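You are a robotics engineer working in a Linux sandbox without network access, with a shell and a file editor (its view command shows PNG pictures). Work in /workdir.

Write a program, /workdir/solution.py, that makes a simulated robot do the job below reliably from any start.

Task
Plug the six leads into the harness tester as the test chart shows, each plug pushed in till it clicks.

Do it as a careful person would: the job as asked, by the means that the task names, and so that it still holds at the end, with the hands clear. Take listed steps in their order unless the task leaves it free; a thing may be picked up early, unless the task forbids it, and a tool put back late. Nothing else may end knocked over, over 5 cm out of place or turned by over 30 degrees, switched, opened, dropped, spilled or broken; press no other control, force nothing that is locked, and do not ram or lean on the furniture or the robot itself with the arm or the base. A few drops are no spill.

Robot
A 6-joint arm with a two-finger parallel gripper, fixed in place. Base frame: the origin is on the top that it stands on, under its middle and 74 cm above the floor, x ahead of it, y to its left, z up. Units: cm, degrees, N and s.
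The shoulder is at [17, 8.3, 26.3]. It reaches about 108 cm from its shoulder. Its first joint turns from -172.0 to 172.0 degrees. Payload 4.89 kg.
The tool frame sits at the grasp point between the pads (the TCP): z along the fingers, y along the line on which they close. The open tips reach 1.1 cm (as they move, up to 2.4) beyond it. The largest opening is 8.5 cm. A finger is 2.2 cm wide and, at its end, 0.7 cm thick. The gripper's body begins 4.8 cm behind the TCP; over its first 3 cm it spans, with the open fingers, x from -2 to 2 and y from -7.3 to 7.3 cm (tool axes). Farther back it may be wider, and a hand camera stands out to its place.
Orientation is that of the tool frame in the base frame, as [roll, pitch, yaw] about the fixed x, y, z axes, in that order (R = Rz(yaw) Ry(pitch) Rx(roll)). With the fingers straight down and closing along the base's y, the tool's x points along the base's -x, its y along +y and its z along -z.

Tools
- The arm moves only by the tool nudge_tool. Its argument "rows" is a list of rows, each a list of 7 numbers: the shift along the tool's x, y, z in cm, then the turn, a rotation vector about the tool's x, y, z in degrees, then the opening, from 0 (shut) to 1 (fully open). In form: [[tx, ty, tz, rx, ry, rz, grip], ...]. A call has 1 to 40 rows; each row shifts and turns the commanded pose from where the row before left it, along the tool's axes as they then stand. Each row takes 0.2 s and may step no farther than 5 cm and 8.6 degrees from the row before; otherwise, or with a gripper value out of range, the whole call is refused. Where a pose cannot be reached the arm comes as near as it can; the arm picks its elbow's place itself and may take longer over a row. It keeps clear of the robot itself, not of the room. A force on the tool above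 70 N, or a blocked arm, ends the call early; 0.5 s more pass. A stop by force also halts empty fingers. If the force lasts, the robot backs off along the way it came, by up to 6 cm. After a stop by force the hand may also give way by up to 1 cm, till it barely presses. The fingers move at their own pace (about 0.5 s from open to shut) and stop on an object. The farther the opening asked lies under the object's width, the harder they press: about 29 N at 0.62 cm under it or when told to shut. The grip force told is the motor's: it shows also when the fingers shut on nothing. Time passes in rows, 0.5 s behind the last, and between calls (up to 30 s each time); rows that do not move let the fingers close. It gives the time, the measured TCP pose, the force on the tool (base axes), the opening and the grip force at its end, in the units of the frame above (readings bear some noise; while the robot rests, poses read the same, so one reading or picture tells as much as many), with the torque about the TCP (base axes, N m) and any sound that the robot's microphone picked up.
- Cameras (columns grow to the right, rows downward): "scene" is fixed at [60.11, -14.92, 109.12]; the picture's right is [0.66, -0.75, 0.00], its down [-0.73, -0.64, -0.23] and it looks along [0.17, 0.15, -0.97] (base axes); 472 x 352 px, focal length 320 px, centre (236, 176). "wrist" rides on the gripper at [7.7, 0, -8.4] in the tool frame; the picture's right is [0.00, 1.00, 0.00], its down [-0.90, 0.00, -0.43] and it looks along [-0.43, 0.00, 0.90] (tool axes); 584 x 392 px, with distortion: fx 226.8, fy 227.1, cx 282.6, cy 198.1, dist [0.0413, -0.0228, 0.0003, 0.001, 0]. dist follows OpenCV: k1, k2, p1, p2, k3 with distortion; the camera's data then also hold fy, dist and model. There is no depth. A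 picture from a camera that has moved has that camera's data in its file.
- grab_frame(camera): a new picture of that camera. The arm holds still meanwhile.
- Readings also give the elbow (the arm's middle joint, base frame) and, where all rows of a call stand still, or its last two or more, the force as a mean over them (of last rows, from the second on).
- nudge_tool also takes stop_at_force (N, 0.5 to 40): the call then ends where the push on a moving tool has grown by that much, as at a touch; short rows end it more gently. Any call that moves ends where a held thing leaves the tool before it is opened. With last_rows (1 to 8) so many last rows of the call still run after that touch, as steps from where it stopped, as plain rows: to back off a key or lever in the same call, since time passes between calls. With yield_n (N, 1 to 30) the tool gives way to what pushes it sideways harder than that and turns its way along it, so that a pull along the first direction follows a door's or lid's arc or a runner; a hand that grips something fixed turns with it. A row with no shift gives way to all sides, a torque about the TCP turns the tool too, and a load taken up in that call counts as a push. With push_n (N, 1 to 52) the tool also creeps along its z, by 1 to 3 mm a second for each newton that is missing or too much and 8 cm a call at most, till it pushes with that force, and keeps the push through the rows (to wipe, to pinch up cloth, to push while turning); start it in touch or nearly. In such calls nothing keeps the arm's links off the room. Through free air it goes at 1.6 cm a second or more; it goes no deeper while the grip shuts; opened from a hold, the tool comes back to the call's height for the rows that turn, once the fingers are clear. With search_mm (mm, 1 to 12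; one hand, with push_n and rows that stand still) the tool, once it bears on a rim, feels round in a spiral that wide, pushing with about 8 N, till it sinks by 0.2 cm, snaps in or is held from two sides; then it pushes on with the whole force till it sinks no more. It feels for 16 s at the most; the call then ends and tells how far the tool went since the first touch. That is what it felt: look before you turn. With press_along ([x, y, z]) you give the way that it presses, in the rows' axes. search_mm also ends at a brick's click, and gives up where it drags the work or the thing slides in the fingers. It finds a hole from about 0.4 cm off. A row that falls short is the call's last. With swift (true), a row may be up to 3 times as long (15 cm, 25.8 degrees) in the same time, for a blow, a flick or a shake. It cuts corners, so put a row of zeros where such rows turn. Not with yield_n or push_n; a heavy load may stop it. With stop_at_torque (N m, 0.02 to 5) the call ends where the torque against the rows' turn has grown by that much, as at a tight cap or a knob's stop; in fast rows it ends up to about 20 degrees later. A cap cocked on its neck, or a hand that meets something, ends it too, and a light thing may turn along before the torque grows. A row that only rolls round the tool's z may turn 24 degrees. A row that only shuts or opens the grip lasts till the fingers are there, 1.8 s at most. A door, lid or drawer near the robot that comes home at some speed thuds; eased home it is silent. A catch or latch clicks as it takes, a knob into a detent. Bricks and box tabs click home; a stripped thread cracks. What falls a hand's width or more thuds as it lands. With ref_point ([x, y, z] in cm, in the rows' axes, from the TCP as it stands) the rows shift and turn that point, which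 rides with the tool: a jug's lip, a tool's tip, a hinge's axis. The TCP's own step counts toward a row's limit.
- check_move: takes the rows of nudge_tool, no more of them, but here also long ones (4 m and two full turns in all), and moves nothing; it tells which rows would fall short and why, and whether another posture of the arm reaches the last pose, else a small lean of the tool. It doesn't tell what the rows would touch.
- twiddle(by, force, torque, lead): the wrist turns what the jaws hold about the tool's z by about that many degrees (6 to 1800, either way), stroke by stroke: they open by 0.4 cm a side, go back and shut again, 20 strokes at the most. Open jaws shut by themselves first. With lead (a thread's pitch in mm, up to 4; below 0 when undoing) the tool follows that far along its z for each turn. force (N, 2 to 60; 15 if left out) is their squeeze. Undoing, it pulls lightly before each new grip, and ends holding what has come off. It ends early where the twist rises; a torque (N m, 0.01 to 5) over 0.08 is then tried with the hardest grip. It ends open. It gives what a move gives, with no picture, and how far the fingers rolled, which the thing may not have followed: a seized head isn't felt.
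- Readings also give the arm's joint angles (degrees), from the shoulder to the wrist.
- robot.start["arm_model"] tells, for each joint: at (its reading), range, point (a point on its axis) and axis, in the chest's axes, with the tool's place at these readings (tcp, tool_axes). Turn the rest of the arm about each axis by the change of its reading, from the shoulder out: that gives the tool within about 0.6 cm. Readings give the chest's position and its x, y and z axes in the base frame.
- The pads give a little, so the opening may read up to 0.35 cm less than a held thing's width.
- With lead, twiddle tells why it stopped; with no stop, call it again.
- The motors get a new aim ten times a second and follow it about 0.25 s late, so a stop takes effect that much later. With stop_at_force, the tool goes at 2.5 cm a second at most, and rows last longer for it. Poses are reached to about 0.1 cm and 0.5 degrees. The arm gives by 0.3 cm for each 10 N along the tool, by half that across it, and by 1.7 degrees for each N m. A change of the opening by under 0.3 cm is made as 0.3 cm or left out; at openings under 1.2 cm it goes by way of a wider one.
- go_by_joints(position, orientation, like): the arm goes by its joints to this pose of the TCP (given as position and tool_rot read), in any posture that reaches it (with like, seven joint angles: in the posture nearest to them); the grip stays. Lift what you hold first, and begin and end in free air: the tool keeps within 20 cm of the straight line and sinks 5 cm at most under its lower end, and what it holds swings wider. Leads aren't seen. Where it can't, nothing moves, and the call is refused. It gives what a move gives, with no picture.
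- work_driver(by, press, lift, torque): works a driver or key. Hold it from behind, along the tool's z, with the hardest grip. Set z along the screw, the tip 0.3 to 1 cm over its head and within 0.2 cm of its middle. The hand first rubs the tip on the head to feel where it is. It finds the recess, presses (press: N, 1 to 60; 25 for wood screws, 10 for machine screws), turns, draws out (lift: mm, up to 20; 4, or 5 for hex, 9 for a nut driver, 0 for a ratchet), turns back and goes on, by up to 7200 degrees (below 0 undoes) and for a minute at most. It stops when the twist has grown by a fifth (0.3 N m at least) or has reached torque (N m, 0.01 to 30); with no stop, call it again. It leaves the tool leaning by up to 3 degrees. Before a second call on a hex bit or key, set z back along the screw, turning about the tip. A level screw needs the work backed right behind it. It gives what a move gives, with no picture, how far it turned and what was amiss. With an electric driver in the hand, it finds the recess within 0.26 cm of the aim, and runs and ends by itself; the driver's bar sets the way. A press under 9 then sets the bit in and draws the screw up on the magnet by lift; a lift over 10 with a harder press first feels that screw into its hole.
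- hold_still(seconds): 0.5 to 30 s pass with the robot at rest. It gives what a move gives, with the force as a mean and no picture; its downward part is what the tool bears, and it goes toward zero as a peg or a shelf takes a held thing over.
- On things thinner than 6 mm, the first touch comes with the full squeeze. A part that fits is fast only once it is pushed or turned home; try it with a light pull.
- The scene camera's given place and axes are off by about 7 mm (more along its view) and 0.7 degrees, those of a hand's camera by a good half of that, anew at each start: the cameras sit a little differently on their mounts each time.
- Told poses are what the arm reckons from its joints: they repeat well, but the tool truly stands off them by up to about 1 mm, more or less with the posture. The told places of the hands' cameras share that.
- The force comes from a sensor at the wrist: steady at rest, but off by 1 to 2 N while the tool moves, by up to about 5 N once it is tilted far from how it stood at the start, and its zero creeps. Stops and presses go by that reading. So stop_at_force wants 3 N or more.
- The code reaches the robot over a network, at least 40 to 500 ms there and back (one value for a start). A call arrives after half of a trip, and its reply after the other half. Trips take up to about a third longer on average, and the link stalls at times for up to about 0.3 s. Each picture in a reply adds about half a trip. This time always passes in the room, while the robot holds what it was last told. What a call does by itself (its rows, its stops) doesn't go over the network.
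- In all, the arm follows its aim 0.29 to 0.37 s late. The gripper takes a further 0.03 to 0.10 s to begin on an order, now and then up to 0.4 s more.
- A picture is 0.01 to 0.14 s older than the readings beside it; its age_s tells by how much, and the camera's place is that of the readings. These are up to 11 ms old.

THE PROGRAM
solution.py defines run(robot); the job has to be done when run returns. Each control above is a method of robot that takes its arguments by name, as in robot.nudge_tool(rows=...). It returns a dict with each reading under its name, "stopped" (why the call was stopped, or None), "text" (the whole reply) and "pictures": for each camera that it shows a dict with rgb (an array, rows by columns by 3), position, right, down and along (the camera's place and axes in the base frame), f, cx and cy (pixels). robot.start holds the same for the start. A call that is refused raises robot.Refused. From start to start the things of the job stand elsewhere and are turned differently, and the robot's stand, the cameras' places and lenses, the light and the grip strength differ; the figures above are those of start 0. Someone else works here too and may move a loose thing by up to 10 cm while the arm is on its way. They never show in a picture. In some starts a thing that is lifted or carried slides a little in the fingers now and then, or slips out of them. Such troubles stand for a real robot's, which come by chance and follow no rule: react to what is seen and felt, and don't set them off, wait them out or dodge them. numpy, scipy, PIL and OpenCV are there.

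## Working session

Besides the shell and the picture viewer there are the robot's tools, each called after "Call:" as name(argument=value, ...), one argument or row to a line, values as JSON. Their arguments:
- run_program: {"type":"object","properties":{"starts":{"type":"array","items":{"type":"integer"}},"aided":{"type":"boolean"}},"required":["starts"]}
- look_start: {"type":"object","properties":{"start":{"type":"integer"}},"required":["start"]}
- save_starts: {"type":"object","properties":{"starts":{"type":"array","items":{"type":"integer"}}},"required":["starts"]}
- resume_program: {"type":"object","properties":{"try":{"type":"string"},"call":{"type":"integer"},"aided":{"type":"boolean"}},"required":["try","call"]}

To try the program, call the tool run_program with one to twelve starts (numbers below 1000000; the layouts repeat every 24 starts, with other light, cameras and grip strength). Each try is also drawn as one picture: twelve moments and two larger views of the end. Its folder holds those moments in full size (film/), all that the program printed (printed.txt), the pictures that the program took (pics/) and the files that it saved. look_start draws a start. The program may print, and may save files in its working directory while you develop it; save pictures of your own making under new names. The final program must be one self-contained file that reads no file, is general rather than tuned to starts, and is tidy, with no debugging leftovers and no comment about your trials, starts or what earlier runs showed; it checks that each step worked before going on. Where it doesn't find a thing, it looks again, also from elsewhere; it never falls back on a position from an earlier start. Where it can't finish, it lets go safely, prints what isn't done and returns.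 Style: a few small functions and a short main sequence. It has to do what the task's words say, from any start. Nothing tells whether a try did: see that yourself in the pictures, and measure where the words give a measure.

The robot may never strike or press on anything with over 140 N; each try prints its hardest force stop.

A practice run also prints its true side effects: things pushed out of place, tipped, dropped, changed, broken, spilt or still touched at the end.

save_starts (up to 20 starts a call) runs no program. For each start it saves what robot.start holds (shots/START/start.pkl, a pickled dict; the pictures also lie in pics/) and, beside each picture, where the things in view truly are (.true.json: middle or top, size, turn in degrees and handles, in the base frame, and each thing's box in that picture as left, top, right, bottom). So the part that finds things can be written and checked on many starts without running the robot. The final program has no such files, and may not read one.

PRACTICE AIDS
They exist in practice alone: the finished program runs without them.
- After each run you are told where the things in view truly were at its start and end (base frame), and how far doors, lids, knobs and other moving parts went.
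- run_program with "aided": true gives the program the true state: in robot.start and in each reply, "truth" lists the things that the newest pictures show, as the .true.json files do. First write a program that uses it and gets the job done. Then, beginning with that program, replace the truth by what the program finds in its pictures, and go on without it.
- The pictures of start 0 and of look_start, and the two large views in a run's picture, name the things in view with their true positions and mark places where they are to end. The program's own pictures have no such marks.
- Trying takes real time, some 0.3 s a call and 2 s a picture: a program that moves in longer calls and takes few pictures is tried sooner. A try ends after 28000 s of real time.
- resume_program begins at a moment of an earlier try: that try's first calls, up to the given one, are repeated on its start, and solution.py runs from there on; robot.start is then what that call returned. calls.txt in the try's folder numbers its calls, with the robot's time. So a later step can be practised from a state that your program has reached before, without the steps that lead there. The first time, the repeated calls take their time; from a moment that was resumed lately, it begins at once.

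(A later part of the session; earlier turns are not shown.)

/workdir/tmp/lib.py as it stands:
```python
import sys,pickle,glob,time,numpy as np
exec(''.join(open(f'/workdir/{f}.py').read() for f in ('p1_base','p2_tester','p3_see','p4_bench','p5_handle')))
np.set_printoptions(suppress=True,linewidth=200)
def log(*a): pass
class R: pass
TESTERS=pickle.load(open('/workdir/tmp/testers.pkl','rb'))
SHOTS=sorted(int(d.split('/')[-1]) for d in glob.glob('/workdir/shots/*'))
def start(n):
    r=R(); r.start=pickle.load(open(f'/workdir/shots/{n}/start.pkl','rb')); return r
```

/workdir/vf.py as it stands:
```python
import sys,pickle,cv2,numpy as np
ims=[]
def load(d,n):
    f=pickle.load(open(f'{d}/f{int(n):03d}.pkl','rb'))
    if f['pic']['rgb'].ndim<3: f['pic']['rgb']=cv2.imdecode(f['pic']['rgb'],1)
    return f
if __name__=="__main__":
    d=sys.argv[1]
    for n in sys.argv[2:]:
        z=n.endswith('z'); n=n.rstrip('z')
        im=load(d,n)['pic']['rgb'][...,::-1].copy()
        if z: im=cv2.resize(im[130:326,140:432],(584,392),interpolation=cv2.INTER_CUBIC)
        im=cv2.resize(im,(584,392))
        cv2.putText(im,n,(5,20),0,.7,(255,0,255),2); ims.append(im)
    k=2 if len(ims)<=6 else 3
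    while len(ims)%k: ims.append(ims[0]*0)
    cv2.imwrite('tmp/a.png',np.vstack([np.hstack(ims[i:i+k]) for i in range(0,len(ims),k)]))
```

```bash
cd /workdir && sed -n 1,430p p5_handle.py
```

```text
# ---------------------------------------------------------------- gripping

@dataclass
class Grasp:
    """A pose of the hand, its opening and the plug that it takes. A run-up along the plug clears what lies on it."""
    place: np.ndarray
    angles: np.ndarray
    opening: float
    plug: Plug
    run_up: float = 0.0
    cost: float = 0.0
    is_direct: bool = True
    widths: tuple = (0.9, 2.5)

    @property
    def pose(self):
        return self.place, self.angles

    def way_in(self):
        entry = self.place + self.run_up * turn("z", self.plug.angles[0])[:, 1]
        along = hand_axes(self.angles)[:, 2]
        return [(entry + height * along / along[2], self.angles) for height in (APPROACH, 4.0, 0.0)] + [self.pose]

    def landing(self):
        """Where the fingertips come down, and the line on which they close."""
        axes = hand_axes(self.angles)
        return self.way_in()[2][0] + TIP * axes[:, 2], axes[:, 1]

    def lands_on(self, plug):
        """Whether a finger would come down on some other plug."""
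        tips = both_sides(lattice(((-1.3, 1.3), (self.opening / 2, self.opening / 2 + 1), (0.8, TIP)), (10, 4, 3)))
        local = (self.way_in()[2][0] + tips @ hand_axes(self.angles).T - plug.place) @ plug.axes
        return ((local > [-1.1, -1.4, -2]) & (local < [1.1, 2.3, 1])).all(1).any()

    def nose_room(self):
        """How far the plug's nose stands out before the fingertips."""
        tips = self.place + corners(((-PAD_HALF, PAD_HALF), (0,), (TIP,))) @ hand_axes(self.angles).T
        return ((self.plug.points(NOSE_TIP) - tips) @ self.plug.axes[:, 1]).min()

    def carrying(self, nose, angles=(0, 0, 0)):
        """The hand's pose that has the plug's nose at this place, and the plug at these angles."""
        change = turn("ZYX", angles) @ self.plug.axes.T
        heading = self.angles[0] + wrap(angles[0] - self.plug.angles[0])
        return (nose + change @ (self.place - self.plug.points(NOSE_TIP)),
                hand_angles(change @ hand_axes(self.angles), heading))

    def carried(self, place, angles):
        """The plug, when the hand is at this pose."""
        change = hand_axes(angles) @ hand_axes(self.angles).T
        return Plug(self.plug.colour, place + change @ (self.plug.place - self.place),
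                    Rotation.from_matrix(change @ self.plug.axes).as_euler("ZYX", degrees=True))

    def either_way(self):
        """This grasp and, for a hand that stands steep enough, the same with the fingers swapped and the camera behind."""
        return [self] + [replace(self, angles=self.angles * [1, -1, -1] + [half_turn, 0, 0], cost=self.cost + 0.3)
                         for half_turn in (180, -180) if self.angles[2] < 25]

    def finger_clutter(self, sights, inner, place):
        """How much lies at the tips, beside the fingers (from some way off the middle) and between them, at a place."""
        axes, sides = hand_axes(self.angles).T, (inner, self.opening / 2 + 0.85)
        outside = [both_sides(lattice(((-1.3, 1.3), sides, depths), (9, 4, 5))) for depths in ((1.2, TIP - 0.1), (-2.4, 0.6))]
        between = lattice(((-1.2, 1.2), (-0.36 * self.opening, 0.36 * self.opening), (-2.4, 1.0)), (8, 9, 9))
        return np.array([*(clutter(sights, place + points @ axes) for points in outside),
                         other_leads(sights, place + between @ axes, self.plug)])


def cheapest_first(grasps):
    return sorted(grasps, key=lambda grasp: grasp.cost)


def twisted(plug, skew, roll):
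    """A plug as it will lie between fingers that are turned and rolled by so much against it."""
    return replace(plug, place=plug.place + abs(roll) / 50 * UP, angles=plug.angles + [skew, roll, 0])


def plug_grasp(plug, tilt, twist=(0, 0), front=0.85, lift=0.2, run_up=0.0):
    """Fingers on both sides of a plug, their front edge so far before its middle and their tips so high."""
    plug = twisted(plug, *twist)
    axes = hand_axes((0, 0, tilt))
    tips = corners(((-PAD_HALF, PAD_HALF), (0,), (TIP,))) @ axes.T
    place = [0, front - tips[:, 1].max(), lift - LYING_Z - tips[:, 2].min()]
    opening = 2.75 + 0.04 * abs(twist[0]) + 0.025 * abs(twist[1])
    return Grasp(plug.points(place), hand_angles(plug.axes @ axes, plug.angles[0]), opening, plug, run_up)


def seat_angles(arm, grasp, socket, roll=0):
    """The angles of a held plug at which the arm reaches a socket: square, or at the end of its reach a little askew."""
    deep = socket_place(socket) + [0, 0.6, 0]
    leans = (np.array([side * askew, side * askew / 10 + roll, 0]) for askew in np.arange(0, 6.5, 0.1) for side in (-1, 1))
    return next((angles for angles in leans if arm.in_reach(*grasp.carrying(deep, angles), margin=0.15)), None)


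def tilt_costs(arm, plug, socket):
    """The tilts of the hand that get a plug into a socket, each with a cost that is nothing for the squarest."""
    leans = {tilt: seat_angles(arm, plug_grasp(plug, tilt), socket) for tilt in TILTS}
    askew = {tilt: abs(lean[0]) for tilt, lean in leans.items() if lean is not None}
    if not askew:
        raise Trouble(f"{socket} is out of reach")
    best = min(askew, key=askew.get)
    return {tilt: 0.004 * abs(tilt - best) + 0.4 * (askew[tilt] - askew[best]) for tilt in askew}


def ways_to_socket(bench, grasp, socket):
    """Paths that lift a plug and bring it before its socket; a first plug spreads its lead along the bench's front."""
    mouth, lean = socket_place(socket), seat_angles(bench.arm, grasp, socket)
    nose = grasp.plug.points(NOSE_TIP)
    lanes = (-14, -10, -5) if len(bench.open_sockets(grasp.plug.colour)) == 2 else (-7, -4)
    if bench.loops_around(grasp.plug.place):
        lanes = sorted({max(lane, min(nose[1], -3.5)) for lane in lanes})
    lifted = raised(grasp.pose, CARRY_Z - grasp.plug.place[2])
    clear = lifted[0] - [0, max(nose[1] + 3.0, 0), 0], lifted[1]
    for lane in lanes if lean is not None else ():
        for inward in (1, 4):
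            way = [lifted, clear, grasp.carrying(np.array([mouth[0] - inward * np.sign(mouth[0]), lane, CARRY_Z]), lean),
                   grasp.carrying(mouth + [0.12 * lean[0], -3.2, 1.2], lean)]
            if bench.is_open_way([grasp.pose] + way, 2.0, ignore_seated=True):
                yield way
                break


def grasp_risk(bench, grasp, sights):
    """The risk that the fingers miss or meet something; a run-up may also sweep a lead against the nose or draw it taut."""
    plug, inner = grasp.plug, grasp.opening / 2 - 0.12
    risk = grasp.finger_clutter(sights, inner, grasp.way_in()[2][0]) @ [3, 5, 25]
    risk += 0.3 * bench.times_tried(grasp) + 6 * max(0.62 - plug.match, 0)
    if grasp.run_up:
        risk += 0.15 + 0.03 * max(grasp.run_up, 0) + grasp.finger_clutter(sights, inner, grasp.place) @ [0.4, 1.5, 0]
    if grasp.run_up > 3:
        ahead = plug.points(lattice(((-0.6, 0.6), (2.3, 4.8), (-0.5, 0.2)), (4, 14, 2)))
        risk += 3 * other_leads(sights, ahead, plug) + bench.strains(grasp.landing()[0], plug.points([0, -1.5, 0]))
    return risk


def plan_grasp(bench, plug, sights, socket):
    """The best grasp of a loose plug, or None. One that does not reach the socket serves to lay the plug elsewhere."""
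    options, costs = [], tilt_costs(bench.arm, plug, socket)
    for tilt, twist, (front, lift), run_up in itertools.product(TILTS, TWISTS, HOLDS, (0, -2.3, 2, 4, 6)):
        if run_up and (any(twist) or front < 0.5):
            continue
        grasp = replace(plug_grasp(plug, tilt, twist, front, lift, run_up), is_direct=tilt in costs and not twist[1])
        grasp.cost = (costs.get(tilt, 0.7) + 0.018 * abs(twist[0]) + 0.05 * abs(twist[1]) + 0.1 * (0.85 - front)
                      + 0.15 * (lift - 0.2) + grasp_risk(bench, grasp, sights))
        options += grasp.either_way()
    return next((grasp for grasp in cheapest_first(options)
                 if bench.can_take(grasp) and (not grasp.is_direct or any(ways_to_socket(bench, grasp, socket)))), None)


def pace(bench, place):
    """The step and the force limit for a move to or from a place: gentler among finished leads."""
    return {"step": 0.2, "force": 4.5} if bench.loops_around(place) else {"step": 0.5, "force": 6}


def take(bench, grasp, opening=0.0):
    """Come down on a grasp and shut the fingers; gives the width of what they hold."""
    arm = bench.arm
    over, near, entry, _ = grasp.way_in()
    bench.landings.append(grasp.landing())
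    bench.travel(over, grasp.opening)
    arm.move(near)
    if not arm.move(entry, step=0.5, force=6):
        if arm.pose()[0][2] > entry[0][2] + 0.4:
            log("landed", feel(arm), entry[0].round(1))
            raise Trouble("the fingers came down on something")
        arm.shift(0.12 * UP)
    if grasp.run_up and not arm.shift(grasp.place - entry[0], **pace(bench, entry[0])):
        back_out(bench, grasp)
        raise Trouble("the fingers ran into something")
    return arm.grip(opening)


def back_out(bench, grasp):
    """Open the fingers and undo a run-up, so that a lead that it swept along lies slack again."""
    bench.arm.grip(grasp.opening)
    bench.arm.move(grasp.way_in()[2], step=0.4, force=8)


def let_go(bench):
    """Open the fingers a little and draw them out, up and away from the tester."""
    arm = bench.arm
    if arm.opening <= 1:
        arm.grip(np.clip(arm.reply["grip_width"] + 0.9, 1.6, FULL_OPEN))
    place, angles = arm.pose()
    if place[2] < SAFE_Z:
        along = hand_axes(angles)[:, 2]
        out = place + 2.5 * along / along[2], angles
        ways = [out, raised(out, max(SAFE_Z + 1 - out[0][2], 1))], [raised((place, angles), SAFE_Z + 1 - place[2])]
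        arm.move(*ways[not arm.in_reach(*ways[0][-1])], step=1.0, force=15)


# ---------------------------------------------------------------- moving a plug to a better spot

def hides(colour, plug):
    """How much a lead, once it hangs between its sockets, is in the way of a loose plug."""
    left, right = (socket_place(name)[0] for name in CHART[colour])
    x = np.linspace(left, right, 41)
    y = -4 - 0.43 * np.sqrt(CABLE_LENGTH ** 2 - (right - left) ** 2) * (1 - abs(np.linspace(-1, 1, 41)) ** 1.5)
    near = np.clip(1.6 - np.hypot(x - plug.place[0], y - plug.place[1]).min() / 3.5, 0, 1)
    inside = left < plug.place[0] < right and plug.place[1] > np.interp(plug.place[0], x, y)
    beneath = np.clip([2 - abs(plug.place[0] - x[[0, -1]]).min() / 2.7, 2.25 + plug.place[1] / 4], 0, 1).prod()
    return max(near, 0.5 * inside, 3 * beneath)


def exposure(bench, spot):
    """How much the other leads, and the finished ones above all, are in the way of a plug laid on some spot."""
    return max(hides(colour, spot) * (1 if bench.open_sockets(colour) else 1.6) for colour in CHART if colour != spot.colour)


def reach_cost(bench, spot, tilts):
    """The cost of the best plain grasp of a plug on some spot, given the costs of the hand's tilts."""
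    grasps = [grasp for tilt in tilts for grasp in replace(plug_grasp(spot, tilt), cost=tilts[tilt]).either_way()]
    return next((grasp.cost for grasp in cheapest_first(grasps) if bench.can_take(grasp)), 2.0)


def free_spots(bench, plug, sights, socket):
    """Poses to which a plug can be swung on its cable, with room to be gripped there: each a cost and a pose, best first."""
    anchors = [socket_place(name) + [0, -4, 0] for name in CHART[plug.colour] if name in bench.seated]
    room = lattice(((-2.8, 2.8), (-4.5, 2.5), (-0.5, 1.7)), (12, 15, 2))
    tilts, spots = tilt_costs(bench.arm, plug, socket), []
    for across, along in itertools.product(np.arange(-15.0, 16.0, 2.5), np.arange(-20.0, 11.0, 2.5)):
        place = (plug.place + turn("z", plug.angles[0]) @ [across, along, 0]) * [1, 1, 0] + LYING_Z * UP
        spot = Plug(plug.colour, place, np.array([wrap(plug.angles[0] - np.degrees(np.arctan(across / 14))), 0, 0]))
        is_slack = all(np.linalg.norm(place - anchor) < CABLE_LENGTH - 4 for anchor in anchors)
        if is_slack and -27 < place[1] < -7 and abs(place[0]) < 38 and np.hypot(across, along) > 3:
            points = spot.points(room)
            unseen = 1 - np.max([sight.shows("shown", points) for sight in sights], axis=0).mean()
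            spots.append((6 * clutter(sights, points, plug.colour) + 0.7 * unseen + 0.015 * np.hypot(across, along)
                          + 0.004 * abs(spot.angles[0]) + 0.012 * abs(place[1] + 19) + bench.chance.uniform(0, 0.1)
                          + 0.8 * exposure(bench, spot) + 3 * bench.would_loop(plug, place), spot))
    return sorted(((cost + reach_cost(bench, spot, tilts), spot) for cost, spot in sorted(spots, key=cost_of)[:50]), key=cost_of)


def pinches(bench, plug, pieces, sights):
    """Pinches on some pieces (cost, place, heading) of a plug's cable; those on this cable alone and with room come first."""
    flat = Plug(plug.colour, plug.place * [1, 1, 0] + LYING_Z * UP, plug.angles * [1, 0, 0])
    options = []
    for cost, point, heading in pieces:
        around = lattice(((-0.6, 0.6), (-1.5, 1.5), (0, 0.3)), (5, 11, 2)) @ turn("z", heading).T
        cost += 2 * clutter(sights, point + around, plug.colour)
        for side, skew, tilt in itertools.product((0, 180), (0, -25, 25), (5, 25, 45)):
            angles = np.array([wrap(heading + side + skew), 0.0, tilt])
            axes = hand_axes(angles)
            lowest = point + turn("z", angles[0]) @ [0, -PAD_HALF * (1 - tilt / 60), max(0.06 - point[2], -1.3)]
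            grasp = Grasp(lowest - TIP * axes[:, 2] + PAD_HALF * axes[:, 0], angles, 1.6 + 0.03 * abs(skew), flat,
                          widths=(0.12, 0.55))
            if bench.is_free(*grasp.pose, grasp.opening):
                grasp.cost = (cost + 0.003 * tilt + 0.005 * abs(skew) + 0.0005 * abs(angles[0]) + 0.3 * bench.times_tried(grasp)
                              + grasp.finger_clutter(sights, 0.5 + 0.02 * abs(skew), grasp.place) @ [4, 8, 15]
                              + bench.chance.uniform(0, 0.1))
                options.append(grasp)
    return filter(bench.can_take, cheapest_first(options))


def cable_grasps(bench, plug, sights):
    """Pinches on a plug's cable, best close behind the plug."""
    pieces = [(0.025 * abs(step - 1.5), point, heading)
              for step, (point, heading, seen) in enumerate(trace_cable(sights, plug, 18)) if seen > 0.6]
    pieces += [(0.3 + 0.025 * np.linalg.norm(point - plug.place), point, heading)
               for point, heading in cable_pieces(sights, plug.colour) if 3.5 < np.linalg.norm(point - plug.place) < 20]
    return pinches(bench, plug, pieces, sights)


def swept_clutter(grasp, path, sights):
    """How much lies in the way of the fingertips and of the plug, as the shut hand follows a path."""
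    plug_points = lattice(((-0.9, 0.9), (-2.5, 2.2), (-0.2, 1.0)), (3, 6, 2))
    tip_points = lattice(((-1.1, 1.1), (-0.55 * grasp.opening, 0.55 * grasp.opening), (0, TIP)), (3, 3, 3))
    total = 0.0
    for start, end in zip([grasp.pose] + path, path):
        points = [np.vstack([grasp.carried(place, angles).points(plug_points), place + tip_points @ hand_axes(angles).T])
                  for place, angles in in_steps([start, end], 1.0, 90.0)[1:]]
        total += np.linalg.norm(end[0] - start[0]) * clutter(sights, np.vstack(points), grasp.plug.colour)
    return total


def pull_paths(bench, grasp, plug, spot):
    """Paths, with their costs, that bring a plug to a spot: a near pinch lifts or steers it, a far one only draws it."""
    rod, move = (grasp.place - plug.place) * [1, 1, 0], (spot.place - plug.place) * [1, 1, 0]
    drawn = move @ rod / np.linalg.norm(rod)
    if np.linalg.norm(rod) < 8:
        end = grasp.carrying(spot.points(NOSE_TIP), spot.angles)
        costs = {0.7: 0.1 * max(-drawn, 0), 4.0: 2.0 * bench.strains(plug.place, spot.place)}
    else:
        end = grasp.place + move, grasp.angles
        costs = {0.7: 0.1 * (np.linalg.norm(move) - drawn) + 0.05 * max(8 - drawn, 0)}
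    for lift, cost in costs.items() if end[0][1] > BENCH_FRONT + 1 else ():
        yield cost + bench.strains(grasp.place, end[0]), [raised(grasp.pose, lift), raised(end, lift), raised(end, 0.3)]


def cable_pulls(bench, plug, sights, socket):
    """Ways to bring a plug to a free spot by its cable: each a cost, a pinch and a path."""
    spots = free_spots(bench, plug, sights, socket)[:40]
    return [(grasp.cost + spot_cost + path_cost + 0.6 * swept_clutter(grasp, path[:2], sights), grasp, path)
            for grasp in itertools.islice(cable_grasps(bench, plug, sights), 6) for spot_cost, spot in spots
            for path_cost, path in pull_paths(bench, grasp, plug, spot)]


def front_grasps(bench, plug, sights, crowd):
    """Grips on the front of a plug or on its nose alone that miss the other plugs of a crowd; the safest come first."""
    options = []
    for (skew, roll), run_up, (tilt, front, opening) in itertools.product(TWISTS, (0, 1.5), FRONT_HOLDS):
        grasp = plug_grasp(plug, tilt, (skew, roll), front, run_up=run_up)
        grasp.opening = opening + 0.015 * front * abs(skew) + 0.025 * abs(roll)
        if not any(grasp.lands_on(other) for other in crowd if other is not plug):
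            grasp.cost = 0.008 * abs(skew) + 0.025 * abs(roll) + 0.1 * (front - 2) + grasp_risk(bench, grasp, sights)
            options += grasp.either_way()
    return filter(bench.can_take, cheapest_first(options))


def nose_pulls(bench, plug, sights, crowd):
    """Ways to draw a plug out of a tangle by its front, best away from a crowd of plugs: each a cost, a grasp and a path."""
    room = lattice(((-2.2, 2.2), (-1.6, 2.6), (-0.5, 1.2)), (12, 10, 3))
    beside = sum((other.place - plug.place) @ plug.axes[:, 0] for other in crowd)
    for grasp in itertools.islice(front_grasps(bench, plug, sights, crowd), 3):
        for across, along in ((0, 4), (0, 6), (-2.5, 4), (2.5, 4), (-4, 2), (4, 2), (-4, 6), (4, 6)):
            place = plug.place + turn("z", plug.angles[0]) @ [across, along, 0]
            spot = Plug(plug.colour, place, plug.angles - [5 * across, 0, 0])
            nose = spot.points(NOSE_TIP)
            end = grasp.carrying(nose, spot.angles)
            path = [raised(grasp.pose, 0.3), raised(end, 0.3), end]
            if BENCH_FRONT + 3 < nose[1] < -2:
                yield (grasp.cost + 6 * clutter(sights, spot.points(room), plug.colour) + 0.03 * across * np.clip(beside, -2, 2)
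                       + 0.6 * swept_clutter(grasp, path[1:2], sights) + 2 * bench.strains(plug.place, nose)
                       + 0.4 * exposure(bench, spot), grasp, path)


def neighbours(bench, plug, sights):
    """The loose plugs that lie against a plug."""
    guesses = [guess for colour in CHART if bench.open_sockets(colour) for guess in guess_plugs(sights[0], colour, plug.place, 4.0)]
    others = distinct([fit_plug(sights, guess) for guess in distinct(guesses)])
    return [other for other in others if other.match > 0.55 and 1.6 < np.linalg.norm(other.place - plug.place) < 3.8]


def plan_pull(bench, plug, sights, socket, budget):
    """The cheapest grasp and path that free a plug, or None. A plug that lies against it may be drawn away instead."""
    crowd = [plug] + neighbours(bench, plug, sights[:2])
    options = [(cost + 0.6 * (len(crowd) > 1), *way) for cost, *way in cable_pulls(bench, plug, sights, socket)]
    options += [way for drawn in crowd if drawn.match > 0.5 for way in nose_pulls(bench, drawn, sights, crowd)]
    for cost, grasp, path in sorted(options, key=cost_of):
        if cost < budget and bench.is_open_way(path, grasp.opening):
            log("pull", grasp.plug.colour, "nose" * (grasp.widths[0] > 0.5), round(cost, 2), round(grasp.cost, 2), [o.colour for o in crowd[1:]], grasp.place.round(1), grasp.angles.round(), "lift", round(path[0][0][2] - grasp.place[2], 1), "by", (path[1][0] - path[0][0])[:2].round(1))
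            return grasp, path
    return None


def pull_free(bench, plug, sights, socket, budget=np.inf):
    """Make room to grip an awkward plug; says whether a way was found that costs no more than some budget."""
    plan = plan_pull(bench, plug, sights + bench.look_behind(plug), socket, budget)
    if plan is None:
        return False
    arm, (grasp, path) = bench.arm, plan
    width = take(bench, grasp)
    log("pinch", width)
    if not grasp.widths[0] < width < grasp.widths[1]:
        raise Trouble(f"the {grasp.plug.colour} lead was not gripped alone")
    if not arm.move(*path, step=0.4, force=4):
        log("pull stopped", feel(arm))
        back = (grasp.place - arm.pose()[0]) * [1, 1, 0]
        arm.shift(back * 3 / max(np.linalg.norm(back), 7.5), step=0.4, force=4)
        arm.shift((path[-1][0] - arm.pose()[0]) * UP, step=0.4, force=4)
    bench.last_seen[grasp.plug.colour] = grasp.carried(*arm.pose()).place
    let_go(bench)
    return True


def way_down(bench, grasp, spot):
    """The path that lifts a held plug and lays it on a spot, or None where the hand has no room."""
    start, end = bench.arm.pose(), grasp.carrying(spot.points(NOSE_TIP) + 0.2 * UP, spot.angles)
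    path = [raised(start, max(CARRY_Z - grasp.carried(*start).place[2], 0)), raised(end, CARRY_Z - spot.place[2]), end]
    return path if bench.is_open_way([start] + path, 2.0, ignore_seated=True) else None


def lay_down(bench, grasp, spots):
    """Lay a held plug on the first of these spots that the hand gets to; says whether it got to one."""
    arm = bench.arm
    place, angles = arm.pose()
    if grasp.carried(place, angles).points(NOSE_TIP)[1] > -2.5 and place[2] > SOCKET_Z:
        arm.shift([0, -3, 0], step=0.5, force=25)
    for spot in spots:
        path = arm.reply["grip_width"] > 1 and way_down(bench, grasp, spot)
        log("lay down", spot.place.round(1), spot.angles.round(), bool(path))
        if path and arm.move(*path[:2], **pace(bench, spot.place)):
            arm.move(path[2], step=0.5, force=5)
            bench.last_seen[spot.colour] = spot.place
            return True
    if arm.reply["grip_width"] > 1 and grasp.carried(*arm.pose()).place[1] < -7:
        arm.shift((grasp.place - arm.pose()[0]) * UP, step=0.5, force=4)
    return False


# ---------------------------------------------------------------- plugging in

def check_hold(bench, grasp):
    """Look at a held plug; where its nose shows from the front, correct the grasp by how far it has slid and turned."""
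    arm, colour = bench.arm, grasp.plug.colour
    if not 1.45 < arm.reply["grip_width"] < 2.5:
        raise Trouble(f"the {colour} plug is not between the fingers")
    view, plug = arm.look(), grasp.carried(*arm.pose())
    window = np.zeros(view.picture["rgb"].shape[:2], np.uint8)
    for box in (((-0.85, 0.85), (-2.6, 1.6), (0.6, 0.8)), ((-1.6, 1.6), (1.5, 3.4), (0.6, 0.8))):
        cv2.fillConvexPoly(window, cv2.convexHull(view.pixels(plug.points(corners(box))).round().astype(np.int32)), 1)
    sight = Sight(view, arm.white, window == 0)
    if is_straddled(sight, plug):
        raise Trouble(f"another lead is between the fingers with the {colour} plug")
    if (view.place - plug.place) @ plug.axes[:, 1] < -5 or sight.shows("shown", plug.points(NOSE)).max() < 0.5:
        return grasp
    fitted = fit_plug([sight], plug)
    if fitted.match < 0.6:
        fitted = max(fitted, fit_plug([sight], replace(plug, place=plug.points([0, -1.2, 0]))), key=lambda fit: fit.match)
    slid, turned = (fitted.place - plug.place) @ plug.axes[:, 1], wrap(fitted.angles[0] - plug.angles[0])
    log("hold", arm.reply["grip_width"], "slid", round(slid, 2), "turned", round(turned, 1), round(fitted.match, 2), round(plug.angles[0]), truth_near(bench, plug))
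    if fitted.match < 0.3 or not -1.7 < slid < 1.0 or abs(turned) > 15:
        raise Trouble(f"the {colour} plug is not in its place between the fingers")
    aside = (fitted.place - plug.place) @ view.axes[:, 0]
    if fitted.match > 0.7 and abs(aside) < 0.3 and abs(turned) < 3:
        arm.centre_camera(aside)
        log("aside", round(aside, 2), arm.mount[0].round(2))
    place = grasp.plug.points([-0.45 * np.radians(turned), slid, 0])
    return replace(grasp, plug=Plug(colour, place, grasp.plug.angles + [turned, 0, 0]))


def press(bench, grasp, socket, lean):
    """Push a held plug at its socket, and rock it where it sticks; says whether it clicked, and how deep it went."""
    arm = bench.arm
    for pitch in (0, 6, -6):
        heard, nose = len(arm.sounds), grasp.carried(*arm.pose()).points(NOSE_TIP)
        angles = lean + [0, 0, pitch]
        arm.move(grasp.carrying(nose, angles), grasp.carrying(nose * [1, 0, 1] + [0, 2.3, 0], angles),
                 step=0.15, force=22 + abs(lean[0]))
        depth = grasp.carried(*arm.pose()).points(NOSE_TIP)[1]
        log("push", socket, (0, 0, pitch), (grasp.carried(*arm.pose()).points(NOSE_TIP) - socket_place(socket)).round(2), arm.reply["grip_width"], arm.sounds[heard:], bool(arm.reply["stopped"]), lean.round(1))
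        if arm.sounds[heard:][-1:] == ["snap"]:
```

```bash
cd /workdir && sed -n 431,860p p5_handle.py
```

```text
            return True, depth
        if arm.reply["grip_width"] < 1.5 or depth > 1.2:
            raise Trouble(f"the plug gave way in the fingers at {socket}")
        if depth < 0.25 or not arm.reply["stopped"] or abs(lean[0]) > 2:
            break
    return False, depth


def is_wedged(arm):
    """Whether the held plug resists a small move to the side."""
    start = arm.pose()
    free = arm.shift([-0.6 * np.sign(start[0][0]), 0, 0], step=0.1, force=6)
    arm.move(start, step=0.2, force=20)
    return not free


def push_home(bench, grasp, socket):
    """Get a held plug into its socket, aiming about the best place so far till it enters; says whether it clicked."""
    arm, aim, deepest = bench.arm, socket_place(socket) + [0, -0.7, -0.05], 0.25
    for x, z, roll in AIMS:
        lean = seat_angles(arm, grasp, socket, roll)
        if lean is None:
            continue
        nose = grasp.carried(*arm.pose()).points(NOSE_TIP)
        out = [grasp.carrying(nose * [1, 0, 1] + [0, -0.7, 0], lean)] if nose[1] > -0.7 else []
        arm.move(*out, grasp.carrying(aim + [x, 0, z], lean), step=0.5, force=25 if out else 10)
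        clicked, depth = press(bench, grasp, socket, lean)
        if clicked or depth > 0.3 and is_wedged(arm):
            return clicked
        if depth > deepest:
            aim, deepest = aim + [x, 0, z], depth
    raise Trouble(f"the plug did not enter {socket}")


def slide_out(bench, grasp, sights):
    """Slide a held plug low over the bench till no other lead lies on it and it can be lifted; gives the grasp there."""
    beside = lattice(((-1.35, 1.35), (-4.0, 2.6), (0.4, 2.8)), (2, 34, 3))
    options = []
    for across, along in itertools.product((0, -2.5, 2.5), (0, -2, 2, -3.5, 3.5, -5, 5)):
        pose = grasp.place + turn("z", grasp.plug.angles[0]) @ [across, along, 0.4], grasp.angles
        plug = grasp.carried(*pose)
        is_clear = plug.points(NOSE)[:, 1].max() < -0.7 and bench.is_free(*pose, 2.0)
        if across == along == 0 or is_clear and along * grasp.run_up >= 0 and not bench.strains(grasp.place, pose[0]):
            options.append((7 * clutter(sights, plug.points(beside), plug.colour) + 0.5 * swept_clutter(grasp, [pose], sights)
                            + 0.03 * abs(along) + 0.06 * abs(across) + 0.3 * bool(grasp.run_up and not along)
                            + (not is_clear), across, along, pose))
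    log("out", [(round(float(o[0]), 2), *o[1:3]) for o in (options[0], min(options))])
    pose = min(options)[-1]
    bench.arm.move(pose, **pace(bench, pose[0]))
    place, angles = raised(pose, -0.4)
    return replace(grasp, place=place, plug=grasp.carried(place, angles))


def carry(bench, grasp, socket):
    """Bring a held plug before its socket; where its lead catches, take another way."""
    for way in ways_to_socket(bench, grasp, socket):
        if bench.arm.move(*way, **pace(bench, grasp.plug.place)):
            return
        log("caught", feel(bench.arm))
        if bench.arm.reply["grip_width"] < 1.5:
            raise Trouble(f"the {grasp.plug.colour} plug slipped from the fingers")
    raise Trouble(f"the {grasp.plug.colour} plug did not get to {socket}")


def regrip(bench, grasp, plug):
    """Open the fingers and shut them anew on a plug that lies so; gives that grasp, or None where there is no room."""
    place, angles = grasp.carrying(plug.points(NOSE_TIP), plug.angles)
    if not bench.is_free(place, angles, grasp.opening):
        return None
    bench.arm.grip(grasp.opening)
    bench.arm.move((place, angles), force=6)
    bench.arm.grip(0.0)
    log("regrip", plug.angles.round(), bench.arm.reply["grip_width"])
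    return replace(grasp, place=place, angles=angles, plug=plug)


def pick_up(bench, planned):
    """Take a plug, and again where it stands on an edge or has moved in the fingers; gives the grasp as it came out."""
    grasp, width = planned, take(bench, planned)
    log("grasp", grasp.angles.round(1), grasp.opening, "run-up", grasp.run_up, round(grasp.cost, 2), width, grasp.is_direct)
    for roll in (14, -14, 28, -28) if 2.09 < width < 2.55 else ():
        if abs(bench.arm.reply["grip_width"] - PLUG_WIDTH) > 0.1:
            grasp = regrip(bench, planned, twisted(planned.plug, 0, roll)) or grasp
    try:
        held = check_hold(bench, grasp)
        has_moved = np.linalg.norm(held.plug.place - grasp.plug.place) > 0.28 or abs(held.plug.angles - grasp.plug.angles)[0] > 1.8
        again = has_moved and regrip(bench, grasp, held.plug)
        return check_hold(bench, again) if again else held
    except Trouble:
        back_out(bench, planned)
        raise


def set_aside(bench, grasp, sights, socket):
    """Lay a held plug on a free spot; one that lay on its side is rolled on the way."""
    options = [(cost + 2 * bench.strains(grasp.plug.place, spot.place), spot)
               for cost, spot in free_spots(bench, grasp.plug, sights, socket)]
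    rolls = bench.chance.permutation((-45, -30, 30, 45)) if bench.arm.reply["grip_width"] < 1.78 else [0]
    spots = (replace(spot, place=spot.place + abs(roll) / 30 * UP, angles=spot.angles + [0, roll, 0])
             for _, spot in sorted(options, key=cost_of) for roll in rolls)
    reached = itertools.islice((spot for spot in spots if way_down(bench, grasp, spot)), 2)
    if not lay_down(bench, grasp, [*reached, grasp.plug]):
        raise Trouble(f"the {grasp.plug.colour} plug could not be set aside")
    let_go(bench)


def insert(bench, grasp, sights, socket):
    """Take a plug, carry it to its socket and push it home. One held amiss is set aside, and one that fails put back."""
    grasp = slide_out(bench, pick_up(bench, grasp), sights)
    bench.landings.pop()
    if not (grasp.is_direct and grasp.nose_room() > 1.05 and -0.12 < bench.arm.reply["grip_width"] - PLUG_WIDTH < 0.2):
        return set_aside(bench, grasp, sights, socket)
    try:
        carry(bench, grasp, socket)
        grasp = check_hold(bench, grasp)
        clicked = push_home(bench, grasp, socket)
    except Trouble as trouble:
        log("failed", trouble)
        lay_down(bench, grasp, [grasp.plug])
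        raise
    let_go(bench)
    if not clicked:
        return reseat(bench, socket)
    bench.seated.add(socket)
    if abs(grasp.carried(*bench.arm.pose()).angles[0]) > 2:
        tamp(bench, socket)


# ---------------------------------------------------------------- plugs that stick in their sockets

def grasp_in_socket(bench, socket, gap, from_behind=False):
    """A grasp on a plug that stands so far out of its socket: on its sides, or behind its shoulders."""
    for roll, tilt in itertools.product((0, -3.5, 3.5, -7, 7, -9, 9), (32, 42, 22)):
        plug = Plug(COLOUR_OF[socket], socket_place(socket) + [0, SEATED_Y - gap, 0], np.array([0.0, roll, 0.0]))
        behind = {"front": BODY[0, 1], "lift": LYING_Z - 2 * PAD_HALF * np.sin(np.radians(tilt))}
        grasp = plug_grasp(plug, tilt, **behind if from_behind else {})
        if bench.can_take(grasp, ignore_seated=True) and bench.arm.in_reach(grasp.place + [0, 1.5, 0], grasp.angles):
            return grasp
    raise Trouble(f"the plug in {socket} is out of reach")


def tamp(bench, socket):
    """Push the plug in a socket on from behind, a fingertip on each side of its cable; says whether it clicked."""
    arm, heard = bench.arm, len(bench.arm.sounds)
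    take(bench, grasp_in_socket(bench, socket, 1.1, from_behind=True), opening=1.0)
    arm.shift([0, 2.5, 0], step=0.15, force=24)
    log("tamp", socket, arm.sounds[heard:], feel(arm)[:22])
    arm.shift([0, -0.9, 0], step=0.5, force=24)
    let_go(bench)
    return "snap" in arm.sounds[heard:]


def reseat(bench, socket):
    """Push home a plug that sticks short of its seat; one that stays stuck is drawn out for a new try."""
    clicked = socket in bench.seated
    bench.seated.discard(socket)
    for _ in range(3):
        clicked |= tamp(bench, socket)
        gap = bench.look_at_sockets([socket])[0].get(socket)
        if gap is None:
            return
        if clicked and gap < FLUSH:
            return bench.seated.add(socket)
    grasp = grasp_in_socket(bench, socket, gap)
    if abs(take(bench, grasp) - PLUG_WIDTH) < 0.25:
        lay_down(bench, grasp, [Plug(grasp.plug.colour, np.array([0.8 * grasp.place[0], -12, LYING_Z]), np.zeros(3))])
    raise Trouble(f"the plug did not click into {socket}")


def check_sockets(bench, names):
    """Look at some sockets, and push home the plugs that stick in them short of the click; says whether all was well."""
    gaps, _ = bench.look_at_sockets(names)
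    doubtful = [name for name in names if name not in bench.seated or gaps.get(name, np.inf) > FLUSH]
    bench.seated -= set(doubtful) - set(gaps)
    for name in [name for name in doubtful if name in gaps]:
        try:
            reseat(bench, name)
        except Trouble as trouble:
            log("TROUBLE", trouble)
            let_go(bench)
    return not doubtful


def press_flush(bench):
    """Push once more on plugs that stand askew or out farther than the rest; a black outline comes out a little short."""
    for _ in range(2):
        gaps, skews = bench.look_at_sockets(bench.seated)
        gaps = {name: gap + 0.07 * (COLOUR_OF[name] == "black") for name, gap in gaps.items()}
        proud = [name for name, gap in gaps.items() if gap > np.median(list(gaps.values())) + 0.07 or skews[name] > 0.15]
        for name in proud:
            tamp(bench, name)
        if not proud:
            return


# ---------------------------------------------------------------- drawing a lead out of the way

def hook_pose(place, heading):
    """The pose that has the fingertips just over the bench at some place, and lower beyond the bench's edge."""
    axes = hand_axes((heading, 0, HOOK_TILT))
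    height = 0.04 if place[1] > BENCH_FRONT - 6 else -0.4
    return [*place[:2], height - PAD_HALF * axes[2, 0]] - TIP * axes[:, 2], np.array([heading, 0, HOOK_TILT])


def hook_start(plugs, sights):
    """A bare place between the two legs of a loose lead and the place of its bend, or None."""
    footprint = lattice(((-1.3, 1.3), (-1.3, 1.3), (0.1, 0.4)), (9, 9, 2))
    legs = [[point for point, _, _ in trace_cable(sights, plug, 15)] for plug in plugs]
    for step, (left, right) in reversed(list(enumerate(zip(*legs)))[7:]):
        place = (left + right) / 2 * [1, 1, 0]
        if 3.2 < np.linalg.norm(left - right) < 9 and place[1] > BENCH_FRONT + 1 and clutter(sights, place + footprint) < 0.06:
            rod = place - (plugs[0].place + plugs[1].place) / 2 * [1, 1, 0]
            return place, place + (18 - step) * rod / np.linalg.norm(rod)
    return None


def drags(bench, plugs, sights):
    """Ways to draw a loose lead to the front by its bend: each a cost, the plugs as they would trail, and a path."""
    start = hook_start(plugs, sights)
    if start is None:
        return
    (landing, bend), colour = start, plugs[0].colour
    heading = np.degrees(np.arctan2(bend[0] - landing[0], landing[1] - bend[1]))
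    body, fingers, room = (lattice(((-half, half), span, (-0.6, 0)), (13, 13, 2))
                           for half, span in ((1.0, (-2, 0)), (2.6, (-2, 0)), (2.4, (-3.5, 2.5))))
    for way in (0, -18, 18):
        path = [hook_pose(landing, heading), hook_pose(bend, heading)]
        cost = 0.2 + 0.003 * abs(way) + 0.3 * sum(np.linalg.norm(landing - old) < 3 for old, _ in bench.landings)
        for far in range(2, 25, 2):
            swing = (way - heading) * (1 - np.exp(-far / 18))
            place = bend - far * turn("z", way)[:, 1]
            path = path + [hook_pose(place, heading + swing)]
            trailing = [Plug(colour, place + turn("z", swing) @ (plug.place - bend), plug.angles + [swing, 0, 0])
                        for plug in plugs]
            cost += 0.01 + 2 * sum(clutter(sights, plug.points(body), colour) for plug in trailing)
            cost += 4 * clutter(sights, place + LYING_Z * UP + fingers @ turn("z", heading + swing).T, colour)
            if cost > 0.7 or min(plug.place[1] for plug in trailing) < PARKING_Y or not bench.is_free(*raised(path[-1], 1), HOOK_OPENING):
                break
            yield cost + 4 * sum(clutter(sights, plug.points(room), colour) for plug in trailing), trailing, path


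def draw_back(bench, path):
    """Set the shut fingers down inside a lead's bend, open them to its width and draw it along a path."""
    arm = bench.arm
    bench.landings.append((path[0][0] * [1, 1, 0], UP))
    bench.travel(raised(path[0], APPROACH), 0.6)
    arm.move(raised(path[0], 2))
    if arm.move(raised(path[0], 0.2), step=0.5, force=6):
        arm.grip(HOOK_OPENING)
        arm.move(*path, step=0.5, force=8)
        log("hook end", bool(arm.reply["stopped"]), feel(arm), path[-1][0].round(1))
        arm.shift(0.8 * turn("z", arm.pose()[1][0])[:, 1] + 0.2 * UP, step=0.5, force=8)
    arm.grip(1.6)
    let_go(bench)


# ---------------------------------------------------------------- parting leads that are woven together

def bend_pinches(bench, found, sights):
    """Pinches at the bends of two leads that run over and under each other and cross no third; the upper one comes first."""
    over, options = crossings(sights, found), []
    for colour, other in itertools.permutations(found, 2):
        below = over.count((other, colour))
        met = {pair for pair in over if colour in pair or other in pair}
        for plug in found[colour] if met == {(colour, other), (other, colour)} else ():
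            pieces = [(0.3 * below + 0.08 * abs(step - 19), point, heading)
                      for step, (point, heading, seen) in enumerate(trace_cable(sights, plug, 23)) if seen > 0.6 and step > 15]
            options += itertools.islice(pinches(bench, plug, pieces, sights), 1)
    log("OVER", over, [(g.plug.colour, g.place.round(), round(g.cost, 2)) for g in options])
    return cheapest_first(options)


def lanes(bench, grasp, others):
    """Paths that lay a lead, hanging from its bend, plugs toward the tester; those farthest from other leads come first."""
    arc = [(0, -22.5 * np.cos(rise), TIP + 0.6 + 26 * np.sin(rise)) for rise in np.radians([80, 60, 45, 30, 15, 0])]
    arc = np.array([(0, -8, 33), (0, 0, 32)] + arc)
    options, start = [], bench.arm.pose()
    for x, swing in itertools.product(np.arange(-34.0, 37.0), (0, -20, 20, -35, 35)):
        plugs, axes = np.array([x, 22.5 * np.cos(np.radians(swing)) - 28, 0]), turn("z", swing)
        across, along, _ = ((others - plugs) @ axes).T
        nearness = np.clip((7 - abs(across)) / 5, 0, 1)
        cost = (nearness * (abs(along + 2) < 6)).max() + 0.6 * (nearness * (abs(along + 15) < 9)).max()
        for side, tilt in itertools.product((90, -90), (5, 25, -15)):
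            path = [(place, np.array([swing + side, 0, tilt])) for place in plugs + arc @ axes.T]
            options.append((cost + 0.004 * abs(swing) + 0.005 * abs(tilt - grasp.angles[2]) + 0.003 * abs(x - start[0][0]), path))
    paths = (path for _, path in sorted(options, key=cost_of) if bench.is_free(*path[1], 1.0))
    return (path for path in paths if bench.is_open_way([start] + path, 1.0))


def lift_out(bench, grasp, others):
    """Lift a lead by its bend till it hangs clear of the others (points along them), and lay it down in a free lane."""
    ways = [[raised(grasp.pose, 1), (np.array([share * grasp.place[0], -15, HANG_Z]), grasp.angles)] for share in (1, 0.7, 0.3)]
    way = next((way for way in ways if bench.is_open_way(way, 1.0)), None)
    if way is None or not grasp.widths[0] < take(bench, grasp) < grasp.widths[1]:
        raise Trouble(f"the {grasp.plug.colour} lead was not gripped alone")
    log("LIFT", grasp.plug.colour, grasp.place.round(1), grasp.angles.round(), round(grasp.cost, 2), bench.arm.reply["grip_width"])
    path = [raised(grasp.pose, 0.3)]
    if bench.arm.move(*way, step=0.6, force=6):
        path = next(lanes(bench, grasp, others), path)
    log("lane", path[-1][0].round(1), path[-1][1], bench.arm.reply["grip_width"])
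    bench.arm.move(*path, step=0.6, force=6)
    let_go(bench)


def unweave(bench):
    """Part loose leads that are woven together, or they would end up wound round each other."""
    lifted = set()
    for _ in range(3):
        found, sights = bench.survey(CHART)
        grasps = bend_pinches(bench, {colour: found[colour] for colour in found if colour not in lifted}, sights)
        if not grasps:
            return
        colour = grasps[0].plug.colour
        others = course(sights, [plug for other in found if other != colour for plug in found[other]])
        try:
            lift_out(bench, grasps[0], others)
            lifted.add(colour)
        except Trouble as trouble:
            log("TROUBLE", trouble)
            let_go(bench)


# ---------------------------------------------------------------- what to do next

def pair_ends(plugs, sockets):
    """Loose plugs with their sockets, the left one with A. First comes the one that spreads the lead more."""
    if len(sockets) == 1 or len(plugs) == 1:
        return [(plugs[0], min(sockets, key=lambda name: abs(socket_place(name)[0] - plugs[0].place[0])))]
    right = sum(plug.axes[:, 0] for plug in plugs) + [0.3, 0, 0]
    left, right = sorted(plugs, key=lambda plug: plug.place @ right)
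    spreads = [np.linalg.norm(socket_place(name) - other.place) for name, other in zip(sockets, (right, left))]
    ends = [(left, sockets[0]), (right, sockets[1])][::1 if spreads[0] > spreads[1] else -1]
    return ends if min(spreads) > 9 else ends[:1]


def fetch_unseen(bench, colour):
    """Draw out by its cable a plug that shows nowhere on the bench, as if it lay beneath its socket."""
    socket = bench.chance.choice(bench.open_sockets(colour))
    plug = Plug(colour, np.array([socket_place(socket)[0], -3.0, LYING_Z]), np.zeros(3))
    if not pull_free(bench, plug, [bench.look_from(plug.place + [side, -4, 22]) for side in (-6, 6)], socket):
        raise Trouble(f"no loose {colour} plug was found")


def plug_in(bench, colour, tries=28):
    """Get one more plug of a lead into its socket, freeing it first where it is awkward; says whether it went."""
    open_before, pulls, misses, lost = bench.open_sockets(colour), 0, 0, 0
    for attempt in range(tries):
        try:
            plugs = bench.find(colour)
            if not plugs:
                fetch_unseen(bench, colour)
                continue
            ends = pair_ends(plugs, bench.open_sockets(colour))
            plug, socket = ends[attempt // 4 % len(ends)]
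            plug, sights = bench.inspect(plug)
            if plug.match < 0.35:
                log("lost", plug.place.round(1))
                lost += 1
                if lost % 2 == 0:
                    fetch_unseen(bench, colour)
                raise Trouble(f"the {colour} plug is no longer there")
            grasp = plan_grasp(bench, plug, sights, socket)
            log("plug", colour, socket, plug.place.round(2), plug.angles.round(1), round(plug.match, 2), grasp and round(grasp.cost, 2), truth_near(bench, plug))
            risk = (grasp.cost if grasp else np.inf) + 0.3 * misses - 0.5 * pulls - 0.6
            pulls += risk > 0
            if not (risk > 0 and pull_free(bench, plug, sights, socket, budget=0.8 + 5 * risk)) and grasp:
                insert(bench, grasp, sights, socket)
        except Trouble as trouble:
            log("TROUBLE", trouble)
            misses += 1
            let_go(bench)
            bench.go_home()
            check_sockets(bench, bench.open_sockets(colour))
        if "pop" in bench.arm.sounds:
            check_sockets(bench, COLOUR_OF)
            bench.arm.sounds.clear()
        if bench.seated.intersection(open_before):
            return True
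    return False


def hindrance(colour, own_plugs, plugs):
    """How much a lead, as it is carried to its sockets and then hangs there, hinders taking some other plugs."""
    swept = [socket_place(name)[0] for name in CHART[colour]] + [plug.place[0] for plug in own_plugs]
    return sum(hides(colour, plug) + 0.18 * (min(swept) < plug.place[0] < max(swept)) for plug in plugs)


def plan_leads(bench, found, sights):
    """The best lead to plug in next, and the path of a drag that should come before it, if any.

    The best order takes upper, begun and entangled leads early, and hinders the other plugs least, where they lie
    or are drawn to. Of two entangled leads the one with more slack comes second. Only a lead that crosses no other is drawn.
    """
    over, options, harm = set(crossings(sights, found)), {}, {}
    for late, plugs in found.items():
        entangled = [other for other in found if {(late, other), (other, late)} <= over]
        is_urgent = entangled or len(bench.open_sockets(late)) == 1 or any(bench.loops_around(plug.place) for plug in plugs)
        options[late] = [(0.0, plugs, None)]
        if not is_urgent and len(plugs) == 2 and not any(late in pair for pair in over):
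            options[late] += drags(bench, plugs, sights)
        for early in found:
            harm[early, late] = (np.array([hindrance(early, found[early], option[1]) for option in options[late]])
                                 + 1.2 * ((late, early) in over) + 0.4 * bool(is_urgent)
                                 + 0.2 * (early in entangled) * max(socket_span(late) - socket_span(early), 0))

    def costs(order):
        return [np.array([option[0] for option in options[late]]) + sum(harm[early, late] for early in order[:number])
                for number, late in enumerate(order)]

    order = min(itertools.permutations(found), key=lambda order: sum(cost.min() for cost in costs(order)))
    chosen = [options[colour][cost.argmin()] for colour, cost in zip(order, costs(order))]
    log({colour: ([(*p.place[:2].round().astype(int).tolist(), round(p.angles[0])) for p in plugs]) for colour, plugs in found.items()})
    log("ORDER", " ".join(f"{colour[:3]}{cost.min():.1f}" + "".join("<" + a[:3] for a, b in over if b == colour) + (f"(drag {option[1][0].place[:2].round()})" if option[2] else "") for colour, cost, option in zip(order, costs(order), chosen)))
    return order[0], min((option for option in chosen if option[2]), key=cost_of, default=[None])[-1]


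def next_lead(bench, colours):
    """Draw back the leads that would come to lie under others, and give the lead to plug in next."""
    for _ in colours:
        colour, path = plan_leads(bench, *bench.survey(colours))
        if path is None:
            break
        try:
            draw_back(bench, path)
        except Trouble as trouble:
            log("TROUBLE", trouble)
            let_go(bench)
    return colour
```

```bash
cd /workdir && cat tmp/t21.py; cat tmp/t29.py; nproc; ls runs | awk -F_ '{print $1}' | sort | uniq -c | tail -12
```

```text
exec(open('/workdir/tmp/lib.py').read())
sys.path.insert(0,'/workdir')
from vf import load
def state(run,frames):
    d='/workdir/runs/'+run; k=int(run.split('start')[1])%24
    arm=Arm(start(k)); arm.tester,arm.mount,arm.white,arm.hand=pickle.load(open(d+'/calib.pkl','rb'))
    F=[load(d,n) for n in frames]; arm.tester,arm.mount=F[-1]['tester'],F[-1]['mount']
    bench=Bench(arm); bench.seated=set(F[-1]['seated'])
    return arm,bench,[Sight(View.of(f['pic'],arm.tester,arm.mount),arm.white,arm.hand,bench.seated) for f in F]
def P(c,x,y,h,z=0.8): return Plug(c,np.array([x,y,z],float),np.array([h,0,0.]))
exec(open('/workdir/tmp/t21.py').read())
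import glob,collections,re,os
from multiprocessing import Pool
runs=collections.defaultdict(list)
for f in sorted(glob.glob('/workdir/runs/0[45]*/log.txt'))[::-1]:
    run=f.split('/')[3]; k=int(run.split('start')[1])%24
    L=[l for l in open(f) if 'OVER' in l or 'ORDER' in l]
    if L and len(runs[k])<3:
        n=int(L[0].split()[1][1:])
        if n<16 and os.path.exists(f'/workdir/runs/{run}/f{n:03d}.pkl'): runs[k].append((run,n))
def job(a):
    global course
    run,n=a
    try: arm,bench,sights=state(run,[str(i) for i in range(n-4,n+1)])
    except Exception as e: return None
    found={c:bench.loose_plugs(c,sum((find_plugs(s,c) for s in sights),[]))[0] for c in CHART}
    out=[' '.join(sorted(a[:3]+'>'+b[:3] for a,b in crossings(sights,found)))]
    return out
import os
with Pool(os.cpu_count()) as p:
    for k in (9,17,18,19,21,22,11,2):
        R=[r for r in p.map(job,runs[k]) if r]
        print('L',k,len(R),' || '.join(', '.join(f'{w}:{c}' for w,c in sorted(collections.Counter(x for r in R for x in r[i].split()).items())) for i in range(1)),flush=True)
2
     12 048
      1 049
     12 050
     12 051
      7 052
     12 053
     12 054
      8 055
     12 056
     12 057
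     10 058
     12 059
```

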